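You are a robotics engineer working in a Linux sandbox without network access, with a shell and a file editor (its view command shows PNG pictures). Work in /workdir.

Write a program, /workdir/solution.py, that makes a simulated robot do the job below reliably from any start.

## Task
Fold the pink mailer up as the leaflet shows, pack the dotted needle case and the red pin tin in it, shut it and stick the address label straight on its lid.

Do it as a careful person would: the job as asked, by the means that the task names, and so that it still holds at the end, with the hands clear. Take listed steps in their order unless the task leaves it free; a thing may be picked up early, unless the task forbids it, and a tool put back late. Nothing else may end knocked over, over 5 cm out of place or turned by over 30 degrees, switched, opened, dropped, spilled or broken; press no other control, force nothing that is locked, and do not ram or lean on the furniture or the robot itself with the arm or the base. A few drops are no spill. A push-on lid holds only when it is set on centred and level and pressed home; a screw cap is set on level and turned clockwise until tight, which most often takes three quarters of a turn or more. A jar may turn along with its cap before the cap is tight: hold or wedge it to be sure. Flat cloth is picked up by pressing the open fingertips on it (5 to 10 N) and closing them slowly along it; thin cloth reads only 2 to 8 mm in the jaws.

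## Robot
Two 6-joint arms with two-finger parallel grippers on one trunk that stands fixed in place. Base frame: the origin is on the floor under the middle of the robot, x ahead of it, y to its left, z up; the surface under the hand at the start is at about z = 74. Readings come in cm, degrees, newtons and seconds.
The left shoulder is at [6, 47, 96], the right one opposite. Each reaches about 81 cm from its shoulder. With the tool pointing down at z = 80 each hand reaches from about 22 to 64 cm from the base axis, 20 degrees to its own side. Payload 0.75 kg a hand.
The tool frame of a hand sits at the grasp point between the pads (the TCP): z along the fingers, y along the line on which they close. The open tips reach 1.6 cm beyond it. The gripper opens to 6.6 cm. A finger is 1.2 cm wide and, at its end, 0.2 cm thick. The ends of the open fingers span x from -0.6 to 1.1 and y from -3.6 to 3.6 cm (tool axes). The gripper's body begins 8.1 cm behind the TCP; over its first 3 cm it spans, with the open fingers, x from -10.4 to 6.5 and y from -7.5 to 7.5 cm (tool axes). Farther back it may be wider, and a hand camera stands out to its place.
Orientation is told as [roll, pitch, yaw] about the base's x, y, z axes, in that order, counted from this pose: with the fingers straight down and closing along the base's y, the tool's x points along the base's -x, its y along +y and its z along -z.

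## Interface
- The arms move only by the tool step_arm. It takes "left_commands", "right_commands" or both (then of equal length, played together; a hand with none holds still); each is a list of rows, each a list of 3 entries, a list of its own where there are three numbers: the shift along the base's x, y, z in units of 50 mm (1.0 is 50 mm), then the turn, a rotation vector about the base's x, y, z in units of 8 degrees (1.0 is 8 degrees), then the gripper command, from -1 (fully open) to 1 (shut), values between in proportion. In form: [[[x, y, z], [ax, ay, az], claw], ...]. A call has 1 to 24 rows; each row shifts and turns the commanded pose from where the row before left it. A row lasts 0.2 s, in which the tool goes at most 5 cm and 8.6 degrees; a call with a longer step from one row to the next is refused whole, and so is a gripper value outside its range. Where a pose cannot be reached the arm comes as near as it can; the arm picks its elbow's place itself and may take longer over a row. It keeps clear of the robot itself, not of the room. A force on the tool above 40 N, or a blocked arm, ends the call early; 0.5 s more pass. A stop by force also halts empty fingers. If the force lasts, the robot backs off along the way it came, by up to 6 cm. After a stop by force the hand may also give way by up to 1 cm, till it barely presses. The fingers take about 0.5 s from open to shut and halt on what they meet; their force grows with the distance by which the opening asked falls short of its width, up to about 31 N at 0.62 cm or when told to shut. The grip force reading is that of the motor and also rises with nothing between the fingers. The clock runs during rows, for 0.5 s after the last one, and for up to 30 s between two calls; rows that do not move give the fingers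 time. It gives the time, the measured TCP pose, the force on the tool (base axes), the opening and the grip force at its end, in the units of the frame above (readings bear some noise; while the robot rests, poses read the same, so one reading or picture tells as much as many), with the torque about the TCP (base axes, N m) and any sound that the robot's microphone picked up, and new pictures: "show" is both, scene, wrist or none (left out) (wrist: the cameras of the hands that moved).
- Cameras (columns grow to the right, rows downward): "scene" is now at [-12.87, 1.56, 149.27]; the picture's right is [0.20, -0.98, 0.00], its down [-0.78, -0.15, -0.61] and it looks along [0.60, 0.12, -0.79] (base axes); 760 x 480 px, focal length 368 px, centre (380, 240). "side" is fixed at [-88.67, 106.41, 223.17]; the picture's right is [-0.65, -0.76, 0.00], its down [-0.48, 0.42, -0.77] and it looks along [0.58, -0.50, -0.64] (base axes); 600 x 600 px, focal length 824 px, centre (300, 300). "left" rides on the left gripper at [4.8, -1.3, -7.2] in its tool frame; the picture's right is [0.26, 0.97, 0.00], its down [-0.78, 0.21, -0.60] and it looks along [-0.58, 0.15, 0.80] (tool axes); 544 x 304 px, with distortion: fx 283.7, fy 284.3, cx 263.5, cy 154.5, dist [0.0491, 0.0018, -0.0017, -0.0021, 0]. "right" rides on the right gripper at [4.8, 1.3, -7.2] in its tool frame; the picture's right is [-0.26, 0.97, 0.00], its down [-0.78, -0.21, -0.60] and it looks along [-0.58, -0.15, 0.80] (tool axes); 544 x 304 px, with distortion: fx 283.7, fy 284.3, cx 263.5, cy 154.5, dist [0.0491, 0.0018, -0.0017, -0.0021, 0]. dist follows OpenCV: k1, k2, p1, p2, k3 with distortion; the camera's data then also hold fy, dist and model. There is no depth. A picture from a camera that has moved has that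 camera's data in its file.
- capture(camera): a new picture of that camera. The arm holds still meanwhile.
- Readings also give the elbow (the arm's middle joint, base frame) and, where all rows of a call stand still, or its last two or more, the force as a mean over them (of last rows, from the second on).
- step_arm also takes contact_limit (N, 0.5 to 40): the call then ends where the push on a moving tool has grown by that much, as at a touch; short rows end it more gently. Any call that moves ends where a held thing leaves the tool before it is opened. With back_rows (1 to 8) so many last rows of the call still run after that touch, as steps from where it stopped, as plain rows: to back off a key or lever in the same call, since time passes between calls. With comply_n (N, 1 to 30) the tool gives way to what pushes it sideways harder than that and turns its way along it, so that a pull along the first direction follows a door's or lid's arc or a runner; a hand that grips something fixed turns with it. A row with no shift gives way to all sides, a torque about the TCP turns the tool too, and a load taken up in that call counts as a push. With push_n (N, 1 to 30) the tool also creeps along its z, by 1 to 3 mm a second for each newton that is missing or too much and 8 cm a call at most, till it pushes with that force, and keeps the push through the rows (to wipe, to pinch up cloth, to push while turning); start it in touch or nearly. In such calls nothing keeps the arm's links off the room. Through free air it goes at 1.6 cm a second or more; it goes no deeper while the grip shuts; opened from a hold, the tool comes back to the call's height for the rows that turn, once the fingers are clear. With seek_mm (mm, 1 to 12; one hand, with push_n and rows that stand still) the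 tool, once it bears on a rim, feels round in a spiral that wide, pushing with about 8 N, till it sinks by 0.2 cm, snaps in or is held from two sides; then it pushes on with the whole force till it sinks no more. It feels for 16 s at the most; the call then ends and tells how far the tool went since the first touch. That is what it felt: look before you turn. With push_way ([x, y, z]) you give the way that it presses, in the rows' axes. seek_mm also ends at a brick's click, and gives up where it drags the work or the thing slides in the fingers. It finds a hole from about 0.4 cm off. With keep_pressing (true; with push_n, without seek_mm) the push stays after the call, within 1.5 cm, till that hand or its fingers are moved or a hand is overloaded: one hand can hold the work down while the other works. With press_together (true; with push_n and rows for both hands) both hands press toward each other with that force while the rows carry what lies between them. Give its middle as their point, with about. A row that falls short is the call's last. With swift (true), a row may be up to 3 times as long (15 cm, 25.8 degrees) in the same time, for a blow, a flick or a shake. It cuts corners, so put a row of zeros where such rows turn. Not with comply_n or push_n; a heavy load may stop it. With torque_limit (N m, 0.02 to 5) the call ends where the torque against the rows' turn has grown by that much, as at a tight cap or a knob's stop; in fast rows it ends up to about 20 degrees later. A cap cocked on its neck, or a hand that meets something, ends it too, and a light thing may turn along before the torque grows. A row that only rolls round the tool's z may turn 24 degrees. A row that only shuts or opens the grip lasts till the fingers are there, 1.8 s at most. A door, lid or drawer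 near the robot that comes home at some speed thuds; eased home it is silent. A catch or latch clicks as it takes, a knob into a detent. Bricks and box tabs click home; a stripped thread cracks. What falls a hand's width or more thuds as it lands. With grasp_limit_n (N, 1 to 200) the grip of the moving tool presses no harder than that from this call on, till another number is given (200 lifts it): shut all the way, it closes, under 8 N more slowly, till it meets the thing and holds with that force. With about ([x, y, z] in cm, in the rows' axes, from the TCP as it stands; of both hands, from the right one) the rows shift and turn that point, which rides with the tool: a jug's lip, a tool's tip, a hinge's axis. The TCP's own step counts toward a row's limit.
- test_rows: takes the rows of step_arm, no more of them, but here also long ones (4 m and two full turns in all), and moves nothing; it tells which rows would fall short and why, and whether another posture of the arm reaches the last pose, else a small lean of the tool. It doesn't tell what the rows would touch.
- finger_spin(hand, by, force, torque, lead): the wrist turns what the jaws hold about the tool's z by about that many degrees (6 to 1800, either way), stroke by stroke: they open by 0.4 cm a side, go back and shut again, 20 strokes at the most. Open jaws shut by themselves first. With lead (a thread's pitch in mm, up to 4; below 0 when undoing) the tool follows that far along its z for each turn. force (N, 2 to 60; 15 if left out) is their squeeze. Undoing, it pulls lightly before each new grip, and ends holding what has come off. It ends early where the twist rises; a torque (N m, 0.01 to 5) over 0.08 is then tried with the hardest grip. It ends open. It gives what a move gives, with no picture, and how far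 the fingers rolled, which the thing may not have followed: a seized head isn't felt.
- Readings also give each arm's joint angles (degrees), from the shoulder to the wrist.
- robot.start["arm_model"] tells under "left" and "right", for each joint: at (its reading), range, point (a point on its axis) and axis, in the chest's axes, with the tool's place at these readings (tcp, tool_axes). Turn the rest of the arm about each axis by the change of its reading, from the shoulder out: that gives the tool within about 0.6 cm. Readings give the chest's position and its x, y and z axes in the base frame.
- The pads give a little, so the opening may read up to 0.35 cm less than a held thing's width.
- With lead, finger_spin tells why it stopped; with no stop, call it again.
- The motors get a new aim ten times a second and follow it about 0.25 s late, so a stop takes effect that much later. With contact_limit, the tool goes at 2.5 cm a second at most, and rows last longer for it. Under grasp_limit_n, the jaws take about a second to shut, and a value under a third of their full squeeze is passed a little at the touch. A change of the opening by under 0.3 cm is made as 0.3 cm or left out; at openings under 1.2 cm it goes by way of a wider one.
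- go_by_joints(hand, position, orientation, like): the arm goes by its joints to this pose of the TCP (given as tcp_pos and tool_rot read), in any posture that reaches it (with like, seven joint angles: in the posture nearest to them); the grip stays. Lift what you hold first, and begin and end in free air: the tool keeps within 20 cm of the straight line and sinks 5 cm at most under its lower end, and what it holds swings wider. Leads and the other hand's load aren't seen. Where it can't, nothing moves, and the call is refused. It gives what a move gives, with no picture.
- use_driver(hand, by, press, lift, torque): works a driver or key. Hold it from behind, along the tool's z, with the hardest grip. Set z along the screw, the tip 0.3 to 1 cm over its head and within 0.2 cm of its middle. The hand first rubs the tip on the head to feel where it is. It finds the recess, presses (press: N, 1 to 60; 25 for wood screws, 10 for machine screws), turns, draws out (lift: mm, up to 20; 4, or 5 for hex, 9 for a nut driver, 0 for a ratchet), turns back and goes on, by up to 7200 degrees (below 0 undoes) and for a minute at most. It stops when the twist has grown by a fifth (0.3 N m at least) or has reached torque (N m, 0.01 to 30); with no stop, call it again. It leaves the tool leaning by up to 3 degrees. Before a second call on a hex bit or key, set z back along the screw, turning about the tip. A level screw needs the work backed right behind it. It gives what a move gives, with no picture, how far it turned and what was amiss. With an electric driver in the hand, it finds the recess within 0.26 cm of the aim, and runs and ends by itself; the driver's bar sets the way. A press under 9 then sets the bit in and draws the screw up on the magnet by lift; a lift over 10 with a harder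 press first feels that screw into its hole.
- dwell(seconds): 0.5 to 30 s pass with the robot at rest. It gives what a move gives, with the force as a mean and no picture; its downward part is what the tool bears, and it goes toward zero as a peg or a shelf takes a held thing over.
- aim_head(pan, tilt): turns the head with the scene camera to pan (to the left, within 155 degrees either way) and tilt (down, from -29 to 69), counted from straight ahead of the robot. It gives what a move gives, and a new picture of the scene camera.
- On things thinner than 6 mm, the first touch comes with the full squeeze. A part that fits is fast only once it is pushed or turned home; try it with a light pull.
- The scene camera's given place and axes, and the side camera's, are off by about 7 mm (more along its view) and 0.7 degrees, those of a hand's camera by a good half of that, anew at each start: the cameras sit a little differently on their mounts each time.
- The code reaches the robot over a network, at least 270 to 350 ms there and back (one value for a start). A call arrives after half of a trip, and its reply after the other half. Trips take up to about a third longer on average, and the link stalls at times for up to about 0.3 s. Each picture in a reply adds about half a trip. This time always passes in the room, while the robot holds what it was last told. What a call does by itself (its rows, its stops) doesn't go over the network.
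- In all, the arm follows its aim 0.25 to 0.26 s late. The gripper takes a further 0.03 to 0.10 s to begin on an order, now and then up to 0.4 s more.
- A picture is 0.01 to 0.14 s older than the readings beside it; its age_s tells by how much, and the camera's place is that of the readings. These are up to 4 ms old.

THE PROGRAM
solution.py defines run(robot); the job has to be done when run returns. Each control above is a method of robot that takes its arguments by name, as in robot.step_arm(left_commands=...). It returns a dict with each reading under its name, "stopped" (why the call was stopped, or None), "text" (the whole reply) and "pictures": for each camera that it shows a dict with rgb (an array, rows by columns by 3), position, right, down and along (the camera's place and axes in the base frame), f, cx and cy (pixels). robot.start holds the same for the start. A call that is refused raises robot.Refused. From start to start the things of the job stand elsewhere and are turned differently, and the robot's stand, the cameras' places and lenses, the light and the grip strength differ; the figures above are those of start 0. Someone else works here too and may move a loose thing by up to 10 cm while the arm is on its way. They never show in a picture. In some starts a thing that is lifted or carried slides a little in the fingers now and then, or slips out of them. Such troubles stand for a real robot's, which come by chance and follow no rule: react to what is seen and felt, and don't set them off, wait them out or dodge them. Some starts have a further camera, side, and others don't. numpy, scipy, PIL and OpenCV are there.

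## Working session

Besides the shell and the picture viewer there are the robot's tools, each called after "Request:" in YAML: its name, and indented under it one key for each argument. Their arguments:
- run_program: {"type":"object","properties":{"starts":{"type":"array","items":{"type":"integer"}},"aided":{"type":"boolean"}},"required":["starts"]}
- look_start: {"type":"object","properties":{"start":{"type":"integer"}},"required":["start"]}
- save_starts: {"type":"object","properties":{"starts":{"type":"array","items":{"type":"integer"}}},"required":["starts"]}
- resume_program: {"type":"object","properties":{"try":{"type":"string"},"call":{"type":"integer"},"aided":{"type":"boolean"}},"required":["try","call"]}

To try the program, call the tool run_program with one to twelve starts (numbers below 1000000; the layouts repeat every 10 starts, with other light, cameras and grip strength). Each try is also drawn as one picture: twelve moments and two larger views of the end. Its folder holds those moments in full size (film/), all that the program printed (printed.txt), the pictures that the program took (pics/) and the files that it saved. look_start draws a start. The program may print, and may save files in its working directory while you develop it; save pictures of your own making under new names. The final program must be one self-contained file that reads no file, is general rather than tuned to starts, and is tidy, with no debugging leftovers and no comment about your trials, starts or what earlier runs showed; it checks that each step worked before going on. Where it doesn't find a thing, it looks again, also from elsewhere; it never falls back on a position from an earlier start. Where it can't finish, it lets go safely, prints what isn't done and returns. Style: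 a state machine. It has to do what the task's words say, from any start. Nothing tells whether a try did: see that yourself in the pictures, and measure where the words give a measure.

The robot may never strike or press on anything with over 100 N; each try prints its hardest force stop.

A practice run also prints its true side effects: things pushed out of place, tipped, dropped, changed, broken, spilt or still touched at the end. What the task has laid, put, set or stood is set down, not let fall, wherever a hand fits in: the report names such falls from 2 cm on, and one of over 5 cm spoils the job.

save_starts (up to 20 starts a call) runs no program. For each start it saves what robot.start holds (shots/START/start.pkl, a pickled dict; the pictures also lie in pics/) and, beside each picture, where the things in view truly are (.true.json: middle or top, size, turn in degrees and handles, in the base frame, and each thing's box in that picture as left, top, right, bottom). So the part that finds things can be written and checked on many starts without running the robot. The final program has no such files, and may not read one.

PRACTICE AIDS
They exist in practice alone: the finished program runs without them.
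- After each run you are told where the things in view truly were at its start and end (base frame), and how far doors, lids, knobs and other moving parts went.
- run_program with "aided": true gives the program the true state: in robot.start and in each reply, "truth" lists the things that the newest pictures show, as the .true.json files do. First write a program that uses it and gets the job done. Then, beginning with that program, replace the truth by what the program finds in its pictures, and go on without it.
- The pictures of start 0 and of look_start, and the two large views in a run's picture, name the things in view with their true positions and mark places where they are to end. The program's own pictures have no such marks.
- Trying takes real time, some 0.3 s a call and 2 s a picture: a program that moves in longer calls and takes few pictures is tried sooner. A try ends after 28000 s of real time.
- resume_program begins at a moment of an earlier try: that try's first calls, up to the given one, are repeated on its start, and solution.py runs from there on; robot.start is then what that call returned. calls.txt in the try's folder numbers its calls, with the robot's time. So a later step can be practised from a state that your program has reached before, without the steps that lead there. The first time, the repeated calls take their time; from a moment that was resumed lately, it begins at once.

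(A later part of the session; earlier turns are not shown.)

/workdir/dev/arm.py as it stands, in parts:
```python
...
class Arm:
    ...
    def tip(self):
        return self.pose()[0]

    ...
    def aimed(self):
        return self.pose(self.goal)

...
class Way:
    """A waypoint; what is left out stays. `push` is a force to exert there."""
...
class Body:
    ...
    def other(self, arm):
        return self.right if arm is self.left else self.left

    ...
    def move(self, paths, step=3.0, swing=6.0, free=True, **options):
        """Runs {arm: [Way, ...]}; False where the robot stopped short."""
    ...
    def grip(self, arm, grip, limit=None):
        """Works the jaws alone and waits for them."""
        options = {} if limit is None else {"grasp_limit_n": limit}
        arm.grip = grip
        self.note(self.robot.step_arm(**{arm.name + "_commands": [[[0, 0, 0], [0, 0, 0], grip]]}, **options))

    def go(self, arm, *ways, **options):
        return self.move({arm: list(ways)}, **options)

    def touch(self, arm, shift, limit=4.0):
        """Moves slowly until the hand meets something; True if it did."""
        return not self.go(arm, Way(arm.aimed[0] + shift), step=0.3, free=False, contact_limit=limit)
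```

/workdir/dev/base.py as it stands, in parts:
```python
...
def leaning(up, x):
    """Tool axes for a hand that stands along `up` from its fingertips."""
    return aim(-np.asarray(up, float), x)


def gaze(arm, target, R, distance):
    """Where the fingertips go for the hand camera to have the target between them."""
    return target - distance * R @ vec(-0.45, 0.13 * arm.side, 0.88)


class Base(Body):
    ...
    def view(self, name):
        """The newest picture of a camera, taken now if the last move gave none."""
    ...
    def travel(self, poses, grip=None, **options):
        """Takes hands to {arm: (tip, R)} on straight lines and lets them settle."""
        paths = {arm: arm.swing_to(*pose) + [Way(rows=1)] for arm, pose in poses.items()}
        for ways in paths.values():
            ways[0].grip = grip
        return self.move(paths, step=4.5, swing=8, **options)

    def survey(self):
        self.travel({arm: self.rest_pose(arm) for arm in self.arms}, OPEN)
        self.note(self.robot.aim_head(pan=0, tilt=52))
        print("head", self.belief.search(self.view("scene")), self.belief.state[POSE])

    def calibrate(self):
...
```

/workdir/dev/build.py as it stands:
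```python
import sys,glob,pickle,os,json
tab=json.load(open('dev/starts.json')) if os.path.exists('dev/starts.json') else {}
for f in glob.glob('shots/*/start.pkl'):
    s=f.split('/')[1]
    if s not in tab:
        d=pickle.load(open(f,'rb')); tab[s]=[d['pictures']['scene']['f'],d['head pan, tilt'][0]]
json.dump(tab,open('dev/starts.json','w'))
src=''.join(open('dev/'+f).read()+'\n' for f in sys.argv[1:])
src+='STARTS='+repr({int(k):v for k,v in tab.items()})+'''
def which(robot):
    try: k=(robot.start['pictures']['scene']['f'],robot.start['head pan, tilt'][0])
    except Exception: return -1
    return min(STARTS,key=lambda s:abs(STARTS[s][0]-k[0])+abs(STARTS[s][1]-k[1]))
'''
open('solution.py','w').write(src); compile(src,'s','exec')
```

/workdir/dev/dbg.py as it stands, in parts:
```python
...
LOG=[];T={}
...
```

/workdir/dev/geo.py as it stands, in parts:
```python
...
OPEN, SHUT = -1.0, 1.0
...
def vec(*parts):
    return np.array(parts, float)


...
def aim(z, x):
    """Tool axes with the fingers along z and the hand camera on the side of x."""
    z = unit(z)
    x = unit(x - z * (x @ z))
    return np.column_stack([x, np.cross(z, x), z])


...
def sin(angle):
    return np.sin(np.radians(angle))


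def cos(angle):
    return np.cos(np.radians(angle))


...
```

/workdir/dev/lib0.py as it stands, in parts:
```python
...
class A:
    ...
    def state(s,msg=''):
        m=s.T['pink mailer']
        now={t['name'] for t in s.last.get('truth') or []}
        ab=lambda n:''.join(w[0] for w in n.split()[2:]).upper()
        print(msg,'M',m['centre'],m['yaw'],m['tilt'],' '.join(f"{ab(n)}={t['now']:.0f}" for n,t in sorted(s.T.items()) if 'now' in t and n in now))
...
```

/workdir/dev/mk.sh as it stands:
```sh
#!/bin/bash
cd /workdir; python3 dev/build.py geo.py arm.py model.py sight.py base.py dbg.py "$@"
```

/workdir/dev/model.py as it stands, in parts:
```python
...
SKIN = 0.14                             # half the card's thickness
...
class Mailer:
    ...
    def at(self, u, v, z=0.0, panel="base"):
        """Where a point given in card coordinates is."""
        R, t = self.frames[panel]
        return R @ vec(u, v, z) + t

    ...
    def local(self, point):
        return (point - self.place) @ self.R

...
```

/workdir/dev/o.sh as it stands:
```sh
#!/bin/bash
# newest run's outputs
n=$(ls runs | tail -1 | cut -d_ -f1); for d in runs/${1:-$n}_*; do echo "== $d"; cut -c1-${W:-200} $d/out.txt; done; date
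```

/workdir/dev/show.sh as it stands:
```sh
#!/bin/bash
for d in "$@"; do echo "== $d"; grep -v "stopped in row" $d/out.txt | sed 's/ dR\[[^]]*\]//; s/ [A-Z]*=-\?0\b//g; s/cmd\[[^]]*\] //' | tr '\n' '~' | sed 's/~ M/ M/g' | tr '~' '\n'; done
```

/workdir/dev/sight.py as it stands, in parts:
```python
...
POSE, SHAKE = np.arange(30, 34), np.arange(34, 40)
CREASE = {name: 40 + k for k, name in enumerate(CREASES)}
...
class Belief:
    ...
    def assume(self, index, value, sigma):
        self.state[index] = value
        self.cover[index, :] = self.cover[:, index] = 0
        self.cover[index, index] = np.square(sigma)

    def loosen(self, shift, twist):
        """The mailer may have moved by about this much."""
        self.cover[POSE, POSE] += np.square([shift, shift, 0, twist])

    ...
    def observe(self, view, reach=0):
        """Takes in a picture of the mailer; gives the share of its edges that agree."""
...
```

View /workdir/runs/023_start29/film.png

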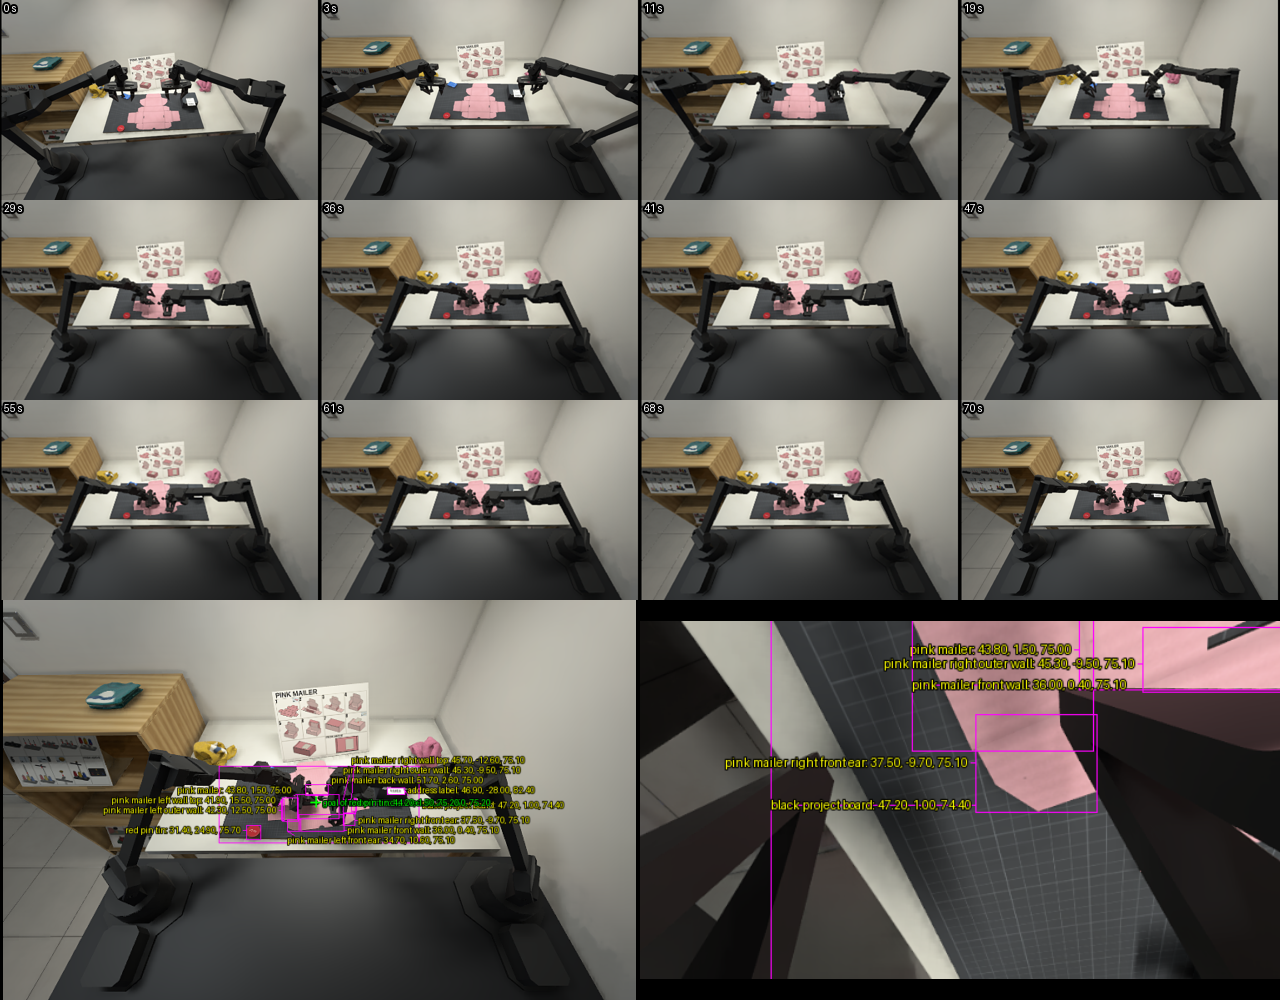

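```bash
cd /workdir; cat > dev/e17.py <<'E'
def main(robot):
    b=Base(robot); L,R=b.arms; s=which(robot.r)
    b.survey(); b.calibrate()
    V={7:[(12,7,7,.5),(12,7,4,.5),(12,10,10,.5),(12,7,7,1.2),(12,7,5,.6),(12,7,7,1)],
       9:[(20,7,7,.5),(20,10,10,1),(8,7,7,.5),(8,10,5,1),(20,7,5,.6),(8,7,7,1)],
       5:[(12,14,14,.5),(12,7,3,.5),(16,8,8,.25),(16,8,8,2),(12,10,10,.6),(12,7,3,.6)]}[s]
    jobs=[(("back ear",1),12.68,7.3,4.73,80),(("back ear",-1),12.68,7.3,4.73,80),(("front ear",1),12.68,-7.3,4.73,80),(("front ear",-1),12.68,-7.3,4.73,80),
          (("rim",1),19.69,-2.6,5.6,80),(("rim",-1),19.69,-2.6,5.6,80)]
    for (name,eu,ev,r,top),(tilt,N1,N2,step) in zip(jobs,V):
        box=b.box; side=name[1]; arm=R if side>0 else L; oth=b.other(arm); out=box.u*side
        Rr=leaning(Z*cos(tilt)+out*sin(tilt),-box.v); y=Rr[:,1]*np.sign(Rr[:,1]@out)
        hold=box.at(-5*side,ev,SKIN); Rh=leaning(Z*cos(25)-out*sin(25),out)
        edge=box.at(eu*side,ev,-SKIN); p=edge+.6*out-3.3*y
        b.move({a:[Way(a.aimed[0]+Z*max(0,84-a.tip[2]))] for a in b.arms})
        b.travel({oth:(hold+3*Z,Rh),arm:(p+3*Z,Rr)},OPEN); oth.grip=SHUT
        b.move({oth:[Way(hold+.8*Z)],arm:[Way(p+.7*Z,rows=2)]},grasp_limit_n=200)
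        ft=lambda:box.local(arm.tip+y*arm.width/2)*(side,1,1)-(eu,ev,-SKIN)
        ok=b.touch(arm,-2*Z,4); t0=ft()
        b.move({oth:[Way(hold,rows=2),Way(push=-22*Z,rows=3)],arm:[Way(push=-4*Z)]},free=False)
        t1=ft(); b.grip(arm,SHUT,N1); t2=ft(); w=arm.width; F=arm.force@-out
        a0=arm.aimed[0]; 
        W=[Way(a0+r*(sin(k)*Z-(1-cos(k))*out),push=-out*N2*.5*(k/top)) for k in np.linspace(0,top,9)[1:]]
        b.go(arm,*W,step=step,free=False,grasp_limit_n=N2); t3=ft(); w3=arm.width
        b.move({oth:[Way(rows=3),Way(hold+3*Z)],arm:[Way(arm.tip+2*out+1*Z,grip=OPEN,rows=3),Way(arm.tip+5*out+6*Z)]},grasp_limit_n=200)
        Rv=leaning(Z*cos(15)+out*sin(15),-box.v); tgt=box.at((eu-2)*side,ev)
        b.travel({arm:(gaze(arm,tgt,Rv,11),Rv)},show='wrist')
        names=[name]+([("inner",side),("outer",side)] if name[0]=='rim' else [])
        for n in names: b.belief.assume(CREASE[n],20 if n[0]!='outer' else 5,20 if n[0]!='outer' else 8)
        b.belief.loosen(.3,1); pickle.dump((b.belief.state,b.belief.cover,arm.name,arm.q,b.reply['pictures']),open(f'v{len(LOG)-1}.pkl','wb'))
        sh=b.belief.observe(b.view(arm.name),20)
        print(name,(tilt,N1,N2,step),'touch',ok,t0,'press',t1,'shut',t2,w,round(F,1),'end',t3,w3,'=>',[round(b.box.angle[n]) for n in names],round(sh,2),b.belief.state[POSE])
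    if s==9:
        b.move({a:[Way(a.aimed[0]+Z*max(0,92-a.tip[2]))] for a in b.arms})
        Rl=aim(vec(0.3,-.8,-.1),-Z)
        for x in (-X,Y,X):
            b.travel({L:(vec(36,14,97),Rl),R:(vec(42,-12,95),leaning(Z,x))},OPEN,show='both')
            pickle.dump((b.belief.state,L.q,R.q,b.reply['pictures']),open(f'g{len(LOG)}.pkl','wb'))
E
dev/mk.sh e17.py
```

```text
(no output)
```

Request:
run_program:
  starts: [7,9,5]

```text
start 7: the program ran to its end; ended at 164 s after 61 calls; force stops 0; side effects: none; picture: runs/024_start7/film.png
truly, at the start (base frame, cm): pink mailer middle [34.7, 1.0, 75.0], turned -95.0 degrees; dotted needle case middle [54.7, 28.7, 75.7], turned 35.0 degrees; pink mailer inside top [35.1, 1.0, 75.2], turned -95.0 degrees; red pin tin middle [31.1, 30.2, 75.7], turned 161.0 degrees; address label middle [40.8, -32.6, 82.4], turned -91.0 degrees; pink mailer left inner wall middle [36.2, 18.1, 75.0], turned to -0.0 degrees (shut 90.0, open 0.0); pink mailer left wall top middle [35.9, 15.2, 75.0], turned to -0.0 degrees (shut 90.0, open 0.0); pink mailer left outer wall middle [35.7, 12.1, 75.0], turned to 0.0 degrees (shut 90.0, open 0.0); pink mailer right wall top middle [33.5, -13.1, 75.0], turned to -0.0 degrees (shut 90.0, open 0.0); pink mailer left back ear middle [43.3, 10.6, 75.0], turned to 0.0 degrees (shut 90.0, open 0.0); pink mailer right outer wall middle [33.8, -10.0, 75.0], turned to 0.0 degrees (shut 90.0, open 0.0); pink mailer right inner wall middle [33.3, -16.1, 75.0], turned to -0.0 degrees (shut 90.0, open 0.0); pink mailer left front ear middle [27.9, 11.9, 75.0], turned to -0.0 degrees (shut 90.0, open 0.0); pink mailer right front ear middle [26.1, -8.5, 75.0], turned to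 -0.0 degrees (shut 90.0, open 0.0); pink mailer right back ear middle [41.6, -9.8, 75.0], turned to 0.0 degrees (shut 90.0, open 0.0); black project board middle [40.9, -3.6, 74.4], turned -91.0 degrees
truly, at the end (base frame, cm): pink mailer middle [34.9, 0.9, 75.0], turned -95.0 degrees; dotted needle case middle [54.7, 28.7, 75.7], turned 35.0 degrees; pink mailer inside top [35.3, 0.9, 75.2], turned -95.0 degrees; red pin tin middle [31.2, 30.2, 75.7], turned 161.0 degrees; address label middle [40.8, -32.7, 82.4], turned -91.0 degrees; pink mailer right outer wall middle [33.9, -10.2, 75.1], turned to 0.1 degrees (shut 90.0, open 0.0); pink mailer right front ear middle [26.3, -8.6, 75.1], turned to 0.1 degrees (shut 90.0, open 0.0); pink mailer front wall middle [27.0, 1.6, 75.1], turned to 0.1 degrees (shut 90.0, open 0.0); pink mailer right wall top middle [33.6, -13.2, 75.1], turned to -0.1 degrees (shut 90.0, open 0.0); black project board middle [40.9, -3.7, 74.4], turned -91.0 degrees; pink mailer right back ear middle [41.7, -10.0, 75.1], turned to 0.1 degrees (shut 90.0, open 0.0); pink mailer right inner wall middle [33.4, -16.2, 75.1], turned to -0.1 degrees (shut 90.0, open 0.0); pink mailer back wall middle [42.8, 0.2, 75.0], turned to -0.0 degrees (shut 90.0, open 0.0); pink mailer left inner wall middle [36.3, 18.0, 75.1], turned to 0.2 degrees (shut 90.0, open 0.0); pink mailer left front ear middle [28.0, 11.7, 75.1], turned to 0.1 degrees (shut 90.0, open 0.0); pink mailer left wall top middle [36.1, 15.0, 75.1], turned to 0.0 degrees (shut 90.0, open 0.0)
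truly, parts that move: pink mailer left inner wall turns from 90 (shut) to 0 (open) degrees: -0 at the start, -0 to 0.2 on the way, 0.2 at the end; pink mailer left wall top turns from 90 (shut) to 0 (open) degrees: -0 at the start, -0 to -0 on the way, 0 at the end; pink mailer left outer wall turns from 90 (shut) to 0 (open) degrees: 0 at the start, 0 to 0.1 on the way, 0 at the end; pink mailer right wall top turns from 90 (shut) to 0 (open) degrees: -0 at the start, -0.1 to -0 on the way, -0.1 at the end; pink mailer left back ear turns from 90 (shut) to 0 (open) degrees: 0 at the start, 0 to 0.2 on the way, 0 at the end; pink mailer right outer wall turns from 90 (shut) to 0 (open) degrees: 0 at the start, 0 to 0.1 on the way, 0.1 at the end; pink mailer right inner wall turns from 90 (shut) to 0 (open) degrees: -0 at the start, -0.1 to -0 on the way, -0.1 at the end; pink mailer left front ear turns from 90 (shut) to 0 (open) degrees: -0 at the start, -0 to 1.4 on the way, 0.1 at the end

start 9: the program ran to its end; ended at 190 s after 67 calls; force stops 0; side effects: none; picture: runs/024_start9/film.png
truly, at the start (base frame, cm): pink mailer middle [40.2, 1.2, 75.0], turned -92.0 degrees; dotted needle case middle [63.4, 25.4, 75.7], turned -116.0 degrees; pink mailer inside top [40.6, 1.2, 75.2], turned -92.0 degrees; red pin tin middle [31.4, 24.9, 75.7], turned -109.0 degrees; address label middle [46.9, -28.0, 82.4], turned -92.0 degrees; pink mailer right front ear middle [32.2, -8.8, 75.0], turned to -0.0 degrees (shut 90.0, open 0.0); pink mailer right outer wall middle [39.9, -9.8, 75.0], turned to 0.0 degrees (shut 90.0, open 0.0); pink mailer right wall top middle [39.8, -12.9, 75.0], turned to -0.0 degrees (shut 90.0, open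 0.0); pink mailer right inner wall middle [39.7, -15.9, 75.0], turned to -0.0 degrees (shut 90.0, open 0.0); pink mailer front wall middle [32.3, 1.5, 75.0], turned to 0.0 degrees (shut 90.0, open 0.0); pink mailer right back ear middle [47.7, -9.2, 75.0], turned to 0.0 degrees (shut 90.0, open 0.0); pink mailer back wall middle [48.1, 1.0, 75.0], turned to -0.0 degrees (shut 90.0, open 0.0); black project board middle [47.2, 1.0, 74.4], turned -92.0 degrees; pink mailer left front ear middle [32.7, 11.7, 75.0], turned to -0.0 degrees (shut 90.0, open 0.0); pink mailer left inner wall middle [40.7, 18.4, 75.0], turned to -0.0 degrees (shut 90.0, open 0.0); pink mailer right lid wing middle [55.6, -8.4, 75.0], turned to 0.0 degrees (shut 90.0, open 0.0)
truly, at the end (base frame, cm): pink mailer middle [40.3, 1.3, 75.0], turned -92.0 degrees; dotted needle case middle [63.4, 25.4, 75.7], turned -116.0 degrees; pink mailer inside top [40.7, 1.3, 75.2], turned -92.0 degrees; red pin tin middle [31.4, 24.9, 75.7], turned -109.0 degrees; address label middle [46.9, -28.0, 82.4], turned -92.0 degrees; pink mailer right wall top middle [39.9, -12.9, 75.1], turned to -0.0 degrees (shut 90.0, open 0.0); pink mailer right outer wall middle [40.0, -9.8, 75.1], turned to 0.1 degrees (shut 90.0, open 0.0); pink mailer right inner wall middle [39.8, -15.9, 75.1], turned to -0.0 degrees (shut 90.0, open 0.0); pink mailer right back ear middle [47.8, -9.2, 75.1], turned to 0.1 degrees (shut 90.0, open 0.0); pink mailer left front ear middle [32.9, 11.7, 75.1], turned to 0.1 degrees (shut 90.0, open 0.0); pink mailer left wall top middle [40.7, 15.4, 75.1], turned to 1.1 degrees (shut 90.0, open 0.0); pink mailer left inner wall middle [40.8, 18.4, 75.2], turned to 1.1 degrees (shut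 90.0, open 0.0); pink mailer left outer wall middle [40.6, 12.4, 75.0], turned to -0.0 degrees (shut 90.0, open 0.0); pink mailer right front ear middle [32.3, -8.7, 75.1], turned to 0.2 degrees (shut 90.0, open 0.0); label feeder middle [51.5, -28.1, 78.6], turned -92.0 degrees; pink mailer right lid wing middle [55.8, -8.4, 75.1], turned to 0.1 degrees (shut 90.0, open 0.0)
truly, parts that move: pink mailer right front ear turns from 90 (shut) to 0 (open) degrees: -0 at the start, -0 to 0.6 on the way, 0.2 at the end; pink mailer right outer wall turns from 90 (shut) to 0 (open) degrees: 0 at the start, 0 to 0.1 on the way, 0.1 at the end; pink mailer right wall top turns from 90 (shut) to 0 (open) degrees: -0 at the start, -0 to -0 on the way, -0 at the end; pink mailer right inner wall turns from 90 (shut) to 0 (open) degrees: -0 at the start, -0 to -0 on the way, -0 at the end; pink mailer front wall turns from 90 (shut) to 0 (open) degrees: 0 at the start, 0 to 0.1 on the way, 0.1 at the end; pink mailer right back ear turns from 90 (shut) to 0 (open) degrees: 0 at the start, 0 to 0.2 on the way, 0.1 at the end; pink mailer back wall turns from 90 (shut) to 0 (open) degrees: -0 at the start, -0 to -0 on the way, -0 at the end; pink mailer left front ear turns from 90 (shut) to 0 (open) degrees: -0 at the start, -0 to 0.1 on the way, 0.1 at the end

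start 5: the program ran to its end; ended at 167 s after 62 calls; force stops 0; side effects: none; picture: runs/024_start5/film.png
truly, at the start (base frame, cm): pink mailer middle [39.4, -9.0, 75.0], turned -90.0 degrees; dotted needle case middle [58.7, 27.3, 75.7], turned 93.0 degrees; pink mailer inside top [39.8, -9.0, 75.2], turned -90.0 degrees; red pin tin middle [42.6, 28.8, 75.3], turned 34.0 degrees; address label middle [47.1, -37.9, 82.4], turned -90.0 degrees; pink mailer right front ear middle [31.7, -19.2, 75.0], turned to -0.0 degrees (shut 90.0, open 0.0); pink mailer front wall middle [31.6, -9.0, 75.0], turned to 0.0 degrees (shut 90.0, open 0.0); pink mailer right outer wall middle [39.5, -20.1, 75.0], turned to -0.0 degrees (shut 90.0, open 0.0); pink mailer right wall top middle [39.5, -23.2, 75.0], turned to -0.0 degrees (shut 90.0, open 0.0); pink mailer right inner wall middle [39.5, -26.2, 75.0], turned to -0.0 degrees (shut 90.0, open 0.0); pink mailer left front ear middle [31.6, 1.2, 75.0], turned to -0.0 degrees (shut 90.0, open 0.0); pink mailer right back ear middle [47.2, -19.2, 75.0], turned to 0.0 degrees (shut 90.0, open 0.0); pink mailer left inner wall middle [39.3, 8.2, 75.0], turned to -0.0 degrees (shut 90.0, open 0.0); pink mailer back wall middle [47.3, -8.9, 75.0], turned to -0.0 degrees (shut 90.0, open 0.0); black project board middle [46.4, -8.9, 74.4], turned -90.0 degrees; pink mailer left wall top middle [39.4, 5.2, 75.0], turned to -0.0 degrees (shut 90.0, open 0.0)
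truly, at the end (base frame, cm): pink mailer middle [39.2, -9.2, 75.0], turned -90.0 degrees; dotted needle case middle [58.8, 27.4, 75.7], turned 93.0 degrees; pink mailer inside top [39.6, -9.2, 75.2], turned -90.0 degrees; red pin tin middle [42.6, 28.9, 75.3], turned 34.0 degrees; address label middle [47.1, -37.9, 82.4], turned -90.0 degrees; pink mailer right outer wall middle [39.2, -20.3, 75.1], turned to 0.1 degrees (shut 90.0, open 0.0); pink mailer right front ear middle [31.5, -19.4, 75.1], turned to 0.1 degrees (shut 90.0, open 0.0); pink mailer front wall middle [31.4, -9.2, 75.1], turned to 0.1 degrees (shut 90.0, open 0.0); pink mailer right wall top middle [39.2, -23.3, 75.1], turned to -0.0 degrees (shut 90.0, open 0.0); pink mailer right back ear middle [47.0, -19.4, 75.1], turned to 0.1 degrees (shut 90.0, open 0.0); pink mailer right inner wall middle [39.2, -26.3, 75.1], turned to 0.0 degrees (shut 90.0, open 0.0); black project board middle [46.4, -8.9, 74.4], turned -90.0 degrees; pink mailer back wall middle [47.1, -9.1, 75.0], turned to -0.0 degrees (shut 90.0, open 0.0); pink mailer left inner wall middle [39.2, 8.0, 75.1], turned to -0.0 degrees (shut 90.0, open 0.0); pink mailer left wall top middle [39.2, 5.0, 75.1], turned to -0.0 degrees (shut 90.0, open 0.0); pink mailer left front ear middle [31.5, 1.1, 75.1], turned to 0.1 degrees (shut 90.0, open 0.0)
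truly, parts that move: pink mailer right front ear turns from 90 (shut) to 0 (open) degrees: -0 at the start, -0 to 0.1 on the way, 0.1 at the end; pink mailer front wall turns from 90 (shut) to 0 (open) degrees: 0 at the start, 0 to 0.1 on the way, 0.1 at the end; pink mailer right outer wall turns from 90 (shut) to 0 (open) degrees: -0 at the start, -0 to 0.1 on the way, 0.1 at the end; pink mailer right wall top turns from 90 (shut) to 0 (open) degrees: -0 at the start, -0.1 to -0 on the way, -0 at the end; pink mailer right inner wall turns from 90 (shut) to 0 (open) degrees: -0 at the start, -0 to -0 on the way, 0 at the end; pink mailer left front ear turns from 90 (shut) to 0 (open) degrees: -0 at the start, -0 to 0.1 on the way, 0.1 at the end; pink mailer right back ear turns from 90 (shut) to 0 (open) degrees: 0 at the start, 0 to 0.1 on the way, 0.1 at the end; pink mailer left inner wall turns from 90 (shut) to 0 (open) degrees: -0 at the start, -0 to -0 on the way, -0 at the end
```

```bash
cd /workdir; W=260 dev/o.sh
```

```text
== runs/024_start5
model head 0.9966887417218543 [ 38.29  -9.71  75.22 -90.31]
('back ear', 1) (12, 14, 14, 0.5) touch True [ 0.97 -0.48 -0.14] press [ 0.94 -0.37 -0.16] shut [-2.36 -0.37  0.53] 0.0 -1.0 end [-8.56 -1.4   5.96] 0.0 => [2] 0.96 [ 39.65  -8.92  75.03 -90.03]
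   ! 23 left hand out of reach, approached as far as the arm can: row 10 (row 10: joint 2 at its end (1 is at the shoulder); short by 0.5 cm and 0.0 degrees)
('back ear', -1) (12, 7, 3, 0.5) touch True [ 0.52 -0.07 -0.11] press [-0.15  0.55  0.53] shut [-3.28  0.5   0.74] 0.0 3.9 end [-5.09  0.38  4.77] 0.0 => [2] 0.99 [ 39.47  -9.22  75.03 -90.16]
('front ear', 1) (16, 8, 8, 0.25) touch True [ 1.18 -0.62 -0.14] press [ 1.2  -0.63 -0.15] shut [-1.99 -0.63  0.75] 0.0 -0.3 end [-6.63 -0.82  5.92] 0.0 => [0] 0.9 [ 39.28  -9.22  75.06 -90.25]
('front ear', -1) (16, 8, 8, 2) touch True [ 0.71 -0.02 -0.1 ] press [ 0.68 -0.06  0.07] shut [-2.63 -0.03  1.08] 0.0 -0.2 end [-7.59 -0.59  6.17] 0.0 => [0] 0.95 [ 39.37  -9.17  75.05 -90.22]
('rim', 1) (12, 10, 10, 0.6) touch True [ 0.66 -0.09 -0.09] press [ 0.66 -0.14 -0.07] shut [-2.67 -0.06  0.7 ] 0.0 -0.2 end [-8.47 -0.15  6.2 ] 0.0 => [-1, 3, 0] 0.94 [ 39.43  -9.22  75.06 -90.26]
('rim', -1) (12, 7, 3, 0.6) touch True [ 0.69  0.04 -0.13] press [0.37 0.28 0.11] shut [-3.02  0.44  0.94] 0.0 0.3 end [-8.19  0.33  6.37] 0.0 => [-1, 1, -1] 1.0 [ 39.46  -9.13  75.05 -90.24]
real 438
== runs/024_start7
model head 0.9967213114754099 [ 34.42   1.35  75.   -94.3 ]
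('back ear', 1) (12, 7, 7, 0.5) touch True [ 0.79 -0.34 -0.17] press [ 0.83 -0.33 -0.2 ] shut [-2.21 -0.65  0.3 ] 0.0 -1.0 end [-7.47 -0.93  5.85] 0.0 => [3] 0.97 [ 34.87   0.59  75.   -94.65]
('back ear', -1) (12, 7, 4, 0.5) touch True [ 0.5  -0.11  0.04] press [0.33 0.   0.22] shut [-2.95  0.12  0.97] 0.0 -1.1 end [-7.56 -0.02  5.68] 0.0 => [2] 1.0 [ 34.96   0.49  75.   -94.67]
('front ear', 1) (12, 10, 10, 0.5) touch True [ 0.73 -0.06 -0.09] press [ 0.76 -0.09 -0.08] shut [-0.3   0.81  0.04] 1.58 -13.4 end [-7.71 -0.01  5.92] 0.0 => [1] 0.9 [ 34.8    0.59  75.01 -94.71]
('front ear', -1) (12, 7, 7, 1.2) touch True [ 0.6  -0.06  0.03] press [ 0.61 -0.04  0.03] shut [-0.03  0.87  0.26] 3.07 -7.4 end [-7.64  0.05  5.81] 0.0 => [1] 0.93 [ 34.86   0.58  74.99 -94.74]
('rim', 1) (12, 7, 5, 0.6) touch True [ 0.74  0.05 -0.07] press [ 0.75  0.08 -0.08] shut [-2.46  0.14  0.62] 0.0 -0.2 end [-8.05  0.34  6.55] 0.0 => [-1, 2, 0] 1.0 [ 34.95   0.48  74.98 -94.78]
('rim', -1) (12, 7, 7, 1) touch True [ 0.7  -0.05  0.06] press [ 0.69 -0.01  0.07] shut [-2.03 -0.13  0.6 ] 1.24 -0.1 end [-8.21  0.1   6.66] 0.0 => [-2, 3, 0] 0.96 [ 35.09   0.58  74.97 -94.78]
real 436
== runs/024_start9
model head 0.9966996699669967 [ 39.39   0.16  75.3  -92.07]
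('back ear', 1) (20, 7, 7, 0.5) touch True [ 0.83 -0.28 -0.1 ] press [ 0.89 -0.33 -0.15] shut [-2.18 -0.37  0.95] 0.0 -1.2 end [-7.4  -0.98  6.45] 0.0 => [2] 0.96 [ 40.26   1.33  75.04 -91.81]
('back ear', -1) (20, 10, 10, 1) touch True [ 0.72  0.05 -0.04] press [0.36 0.53 0.49] shut [-2.91  0.71  1.84] 0.0 0.6 end [-8.72 -0.08  7.24] 0.0 => [3] 0.98 [ 40.27   1.34  75.04 -91.73]
('front ear', 1) (8, 7, 7, 0.5) touch True [ 0.68 -0.04 -0.07] press [ 0.63 -0.02 -0.06] shut [-0.12  1.25  0.08] 2.74 -8.9 end [-7.79  0.04  5.65] 0.0 => [1] 0.89 [ 40.2    1.22  75.02 -91.78]
('front ear', -1) (8, 10, 5, 1) touch True [ 0.69 -0.14 -0.02] press [ 0.72 -0.16  0.02] shut [0.03 1.23 0.13] 1.58 -11.6 end [-7.34 -0.12  5.5 ] 0.0 => [0] 0.92 [ 40.22   1.32  75.   -91.74]
('rim', 1) (20, 7, 5, 0.6) touch True [ 0.67 -0.02 -0.06] press [0.47 0.16 0.11] shut [-2.74  0.2   1.31] 0.0 -0.3 end [-8.12  0.3   7.17] 0.0 => [-2, 3, 0] 0.95 [ 40.33   1.17  74.99 -91.8 ]
('rim', -1) (8, 7, 7, 1) touch True [ 0.72 -0.04 -0.06] press [ 0.72 -0.05 -0.05] shut [0.18 0.89 0.18] 2.27 -9.0 end [-8.39 -0.07  6.37] 0.0 => [0, 3, 0] 1.0 [ 40.4    1.38  74.96 -91.81]
real 488
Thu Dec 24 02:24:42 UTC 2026
```

```bash
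cd /workdir; for f in e6 e7 e8; do echo "--- $f"; cat dev/$f.py; done; for d in runs/009_start{7,17,27,37} runs/010_start{7,17}; do echo == $d; cat $d/out.txt $d/printed.txt 2>/dev/null | grep -v '!' | sed 's/ [A-Z]*=-\?0\b//g' | cut -c1-150 | head -9; done
```

```text
--- e6
def main(a):
    var=which(a.r)//10; print('variant',var)
    c,u,v=a.frame()
    Rl=aim(unit(-Z+u*np.tan(np.radians(35))),-v)
    hold=c-2*u
    a.path(left=[(hold+8*Z,Rl,1),(hold+2*Z,Rl)],right=[(V(32,-25,95),R0,-1)]*2,step=3)
    a.touch('left',-4*Z); a.by('left',-1.0*Z,wait=1); a.say('left')
    a.by('left',V(3,4,0),step=0.5); a.say('left'); a.state()
    a.by('left',-0.4*Z); a.say('left'); a.state()
    c,u,v=a.frame()
    if var<2: n=v; e=c+5*u-11.7*v; z=unit(-Z+v*np.tan(np.radians(12))-u*np.tan(np.radians(10))); Rr=aim(z,-u)
    else:
        n=-u; e=c+20.8*u-2.5*v; Rr=aim(unit(-Z+n*np.tan(np.radians(12 if var==2 else 40))),-v)
    y=Rr[:,1]*np.sign(Rr[:,1]@n); off=3.3*y if var<3 else 0*y
    a.path(right=[(e+off+12*Z,Rr,-1 if var<3 else 1),(e+off+1.5*Z,Rr)],step=3)
    a.touch('right',-4*Z); a.say('right'); print('A',a.tip('right')-off)
    def st(m=''): a.say('right',m); a.state()
    if var in (0,2):
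        a.by('right',-0.5*Z,wait=1); st('pre')
        a.go('right',None,None,g=1,wait=3,grasp_limit_n=6,show='wrist'); st('shut')
    else:
        a.by('right',-0.4*Z,wait=1); st('pre')
        for k in range(3):
            a.by('right',0.8*n,step=0.25); st(k)
        a.cap('right')
    for k in range(7):
        a.by('right',0.7*Z+0.05*k*n,step=0.2); st(k)
        if k in(2,6): a.cap('right')
    a.cap()
--- e7
def main(a):
    var=which(a.r)//10; print('variant',var)
    c,u,v=a.frame()
    def st(m='',h='right'): a.say(h,m); a.state()
    if var==5:
        Rl=aim(-Z,-v); hold=c-2*u
        a.path(left=[(hold+8*Z,Rl,-1),(hold+2*Z,Rl)],right=[(V(32,-25,95),R0,-1)]*2,step=3)
        a.touch('left',-4*Z); st('touch','left')
        for k in range(3): a.by('left',-0.25*Z,wait=1); st('dn','left')
        for k in range(2): a.by('left',V(-1,2,0),step=0.4); st('drag','left')
        a.go('left',None,rot(Z,20)@Rl,turn=2); st('turn','left')
        for k in range(2): a.by('left',V(1,-2,0),step=0.15,push_n=8); st('drag',"left")
        return
    n=-u; e=c+20.8*u-2.5*v
    tilt={2:40,3:20}.get(var,15)
    Rr=aim(unit(-Z+n*np.tan(np.radians(tilt))),-v); g=1 if var==3 else -1
    y=Rr[:,1]*np.sign(Rr[:,1]@n); off=3.3*y*(g<0)
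    Rl=aim(-Z,-v); hold=c-2*u+(0 if var!=4 else 10*Z)
    a.path(left=[(hold+8*Z,Rl,1),(hold+2*Z,Rl)],right=[(e+off+12*Z,Rr,g),(e+off+2*Z,Rr)],step=3)
    if var!=4:
        a.touch('left',-4*Z); a.by('left',-0.6*Z,wait=1); a.say('left')
    a.touch('right',-4*Z); st('touch'); print('A',a.tip('right')-off)
    for k in range(3):
        a.by('right',0.8*n,step=0.08,push_n=2,push_way=[0,0,-1]); st('slide')
    for k in range(5):
        if var in (0,2,3): a.by('right',0.9*Z,step=0.15,push_n=2,push_way=n.tolist())
        else: a.by('right',0.9*Z+0.4*n,step=0.15)
        st('rise')
    a.cap('right'); a.cap()
--- e8
def main(a):
    c,u,v=a.frame()
    def st(m='',h='right'):
        print(m,'tip',a.tip(h),'F',a.F(h),'w',a.last[h+'_gripper_width'],a.last[h+'_gripper_force'],'FL',a.F('left')[2],end=' '); a.state()
    Rl=aim(-Z,-v); hold=c-2*u-2.5*v
    a.path(left=[(hold+8*Z,Rl,1),(hold+2*Z,Rl)],right=[(V(32,-25,95),R0,-1)]*2,step=3)
    a.touch('left',-4*Z); a.by('left',0*Z,wait=8,push_n=15,keep_pressing=True); st('hold','left')
    for tilt,f in ((12,5),(35,5),(4,10),(20,12)):
        c,u,v=a.frame(); n=-u; e=c+20.6*u-2.5*v
        Rr=aim(unit(-Z+n*np.tan(np.radians(tilt))),-v)
        y=Rr[:,1]*np.sign(Rr[:,1]@n); off=3.3*y
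        a.path(right=[(e+off+7*Z,Rr,-1),(e+off+2*Z,Rr)],step=3)
        a.touch('right',-4*Z); print('== tilt',tilt,f); st('touch')
        for k in range(3):
            a.by('right',0.5*n,step=0.08,push_n=2,push_way=[0,0,-1]); st('slide')
        a.go('right',None,None,g=1,wait=3,grasp_limit_n=f); st('shut')
        for k in range(5):
            a.by('right',0.5*Z,step=0.1); st('rise')
            if a.last['right_gripper_width']<0.5: break
        if a.T['pink mailer right outer wall']['now']>3:
            for k in range(8): a.by('right',0.8*Z+0.5*n,step=0.15); st('rise')
            a.cap('right'); a.cap(); a.by('right',-4*n+3*Z,g=-1); st('off'); return
        a.by('right',4*Z,g=-1)
== runs/009_start7
variant 0
 t6.9 left cmd[34.8   3.19 74.1 ] tip[34.82  3.18 75.05] d[ 0.02 -0.01  0.95] dR[-0.01 -0.1  -0.2 ] F[-4.3  7.4 11. ] w0.0
 t9.8 left cmd[37.8   7.19 74.1 ] tip[36.18  5.11 75.12] d[-1.62 -2.08  1.02] dR[-0.79  0.17 -2.  ] F[-2.1 -5.8  8.5] w0.0
 M [34.8, 1.1, 75.0] -95.0 0
 t10.8 left cmd[37.8   7.19 73.7 ] tip[36.31  5.26 75.08] d[-1.49 -1.94  1.38] dR[-0.91 -0.02 -2.1 ] F[-3.3 -3.6  8. ] w0.0
 M [34.8, 1.2, 75.0] -95.0 0
 t19.8 right cmd[25.92 -3.04 73.09] tip[26.01 -3.12 76.68] d[ 0.09 -0.08  3.6 ] dR[-0.88 -0.08 -0.17] F[ 1.6 -0.4  4.2] w6.6
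A [22.8  -2.84 76.  ]
pre t20.8 right cmd[26.01 -3.13 76.68] tip[26.01 -3.13 76.68] d[0. 0. 0.] dR[0. 0. 0.] F[ 1.5 -0.2  4.9] w6.6
== runs/009_start17
variant 1
 t7.5 left cmd[34.82  3.23 74.07] tip[34.86  3.11 75.05] d[ 0.04 -0.12  0.98] dR[-0.42 -0.27 -0.2 ] F[-1.8  3.1  8.9] w0.0
 t10.5 left cmd[37.82  7.23 74.07] tip[36.46  5.52 75.11] d[-1.36 -1.7   1.03] dR[-0.71 -0.04 -1.8 ] F[-2.1 -4.2  7.7] w0.0
 M [34.8, 1.2, 75.0] -95.0 0
 t11.6 left cmd[37.82  7.23 73.67] tip[36.65  5.69 75.09] d[-1.17 -1.54  1.41] dR[-0.84 -0.43 -2.  ] F[-3.4  0.3 10.1] w0.0
 M [34.8, 1.2, 75.0] -95.0 0
 t20.6 right cmd[25.92 -3.04 73.09] tip[25.77 -3.21 76.69] d[-0.16 -0.17  3.61] dR[-1.08 -0.17 -0.29] F[-0.7 -0.3  5.9] w6.6
A [22.55 -2.93 76.01]
pre t21.7 right cmd[25.77 -3.22 76.69] tip[25.77 -3.22 76.69] d[0. 0. 0.] dR[0. 0. 0.] F[-0.2 -0.7  5.4] w6.6
== runs/009_start27
variant 2
 t7.2 left cmd[34.6   3.25 74.08] tip[34.66  3.07 75.05] d[ 0.07 -0.18  0.97] dR[-0.74 -0.45 -0.3 ] F[-2.4  4.9  9.7] w0.0
 t10.0 left cmd[37.6   7.25 74.08] tip[36.43  5.26 75.12] d[-1.16 -1.99  1.04] dR[-1.53 -0.27 -1.69] F[-2.6 -5.1  8.3] w0.0
 M [34.8, 1.1, 75.0] -95.0 0
 t11.1 left cmd[37.6   7.25 73.68] tip[36.66  5.5  75.1 ] d[-0.94 -1.74  1.43] dR[-1.65 -0.56 -1.8 ] F[-2.  -3.5  9.1] w0.0
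 M [34.8, 1.1, 75.0] -95.0 0
 t16.3 right cmd[ 30.4  -16.55  75.71] tip[ 30.4  -16.55  75.71] d[0. 0. 0.] dR[0. 0. 0.] F[0.9 0.7 4. ] w6.57
A [ 30.12 -19.76  75.02]
pre t17.6 right cmd[ 30.4  -16.55  75.21] tip[ 30.42 -16.53  75.7 ] d[0.02 0.01 0.49] dR[ 0.18 -0.22 -0.2 ] F[-1.2 -3.1 16.6] w6.59
== runs/009_start37
variant 3
 t7.7 left cmd[34.88  3.21 74.06] tip[34.94  3.08 75.06] d[ 0.06 -0.13  1.  ] dR[-0.64 -0.56 -0.7 ] F[-2.1  4.   7.4] w0.0
 t10.6 left cmd[37.88  7.21 74.06] tip[36.23  5.1  75.09] d[-1.64 -2.11  1.03] dR[-1.21 -0.1  -2.2 ] F[-3.6 -5.1  7.7] w0.0
 M [34.8, 1.2, 75.0] -95.0 0
 t11.7 left cmd[37.88  7.21 73.66] tip[36.41  5.25 75.06] d[-1.47 -1.96  1.4 ] dR[-1.35 -0.49 -2.5 ] F[-2.8 -3.1  7.7] w0.0
 M [34.8, 1.2, 75.0] -95.0 0
 t17.3 right cmd[ 30.32 -19.41  75.44] tip[ 30.32 -19.41  75.44] d[0. 0. 0.] dR[0. 0. 0.] F[-2.8 -4.4  7.6] w0.0
A [ 30.32 -19.41  75.44]
pre t18.6 right cmd[ 30.32 -19.41  75.04] tip[ 30.34 -19.39  75.44] d[0.02 0.02 0.4 ] dR[ 0.28 -0.23  0.3 ] F[ -6.8 -10.   18. ] w0.0
== runs/010_start7
variant 0
 t7.5 left cmd[34.87  2.99 74.49] tip[34.87  3.01 75.09] d[-0.    0.02  0.6 ] dR[-0.44 -0.46  0.1 ] F[-1.9  3.6  3. ] w0.0
touch t11.0 right cmd[ 30.67 -16.33  75.96] tip[ 30.85 -16.21  75.97] d[0.17 0.12 0.01] dR[ 0.71 -1.07 -0.39] F[0.3 0.6 3.8] w6.57
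 M [34.7, 1.0, 75.0] -95.0 0
A [ 30.57 -19.38  75.12]
slide t13.9 right cmd[ 30.74 -15.53  75.96] tip[ 30.62 -15.75  76.02] d[-0.12 -0.21  0.05] dR[ 0.45 -0.54 -0.3 ] F[-1.  -1.6  0.2] w6.6
 M [34.7, 1.0, 75.0] -95.0 0
slide t16.7 right cmd[ 30.81 -14.73  75.96] tip[ 30.92 -14.93  75.97] d[ 0.1  -0.2   0.01] dR[ 0.64 -0.66 -0.4 ] F[-1.6 -2.4  3.7] w6.6
 M [34.9, 1.8, 75.0] -96.0 0
== runs/010_start17
variant 1
 t7.9 left cmd[34.87  2.99 74.49] tip[34.8   3.38 75.08] d[-0.08  0.38  0.59] dR[-0.13 -0.29  0.3 ] F[-0.8  1.5  4.2] w0.0
touch t11.6 right cmd[ 30.67 -16.33  75.99] tip[ 30.63 -16.3   76.01] d[-0.05  0.03  0.01] dR[ 1.44 -0.73 -0.19] F[-0.4 -1.5  5. ] w6.6
 M [34.7, 1.0, 75.0] -95.0 0
A [ 30.35 -19.47  75.15]
slide t14.5 right cmd[ 30.74 -15.53  75.99] tip[ 30.77 -15.89  76.05] d[ 0.03 -0.36  0.05] dR[ 1.54 -0.74 -0.49] F[-2.6 -5.4  5.3] w6.6
 M [34.7, 1.0, 75.0] -95.0 0
slide t17.4 right cmd[ 30.81 -14.73  75.99] tip[ 30.97 -14.86  76.02] d[ 0.15 -0.13  0.02] dR[ 1.71 -1.06 -0.29] F[-0.8 -3.3  3. ] w6.6
 M [34.8, 1.9, 75.0] -97.0 0
```

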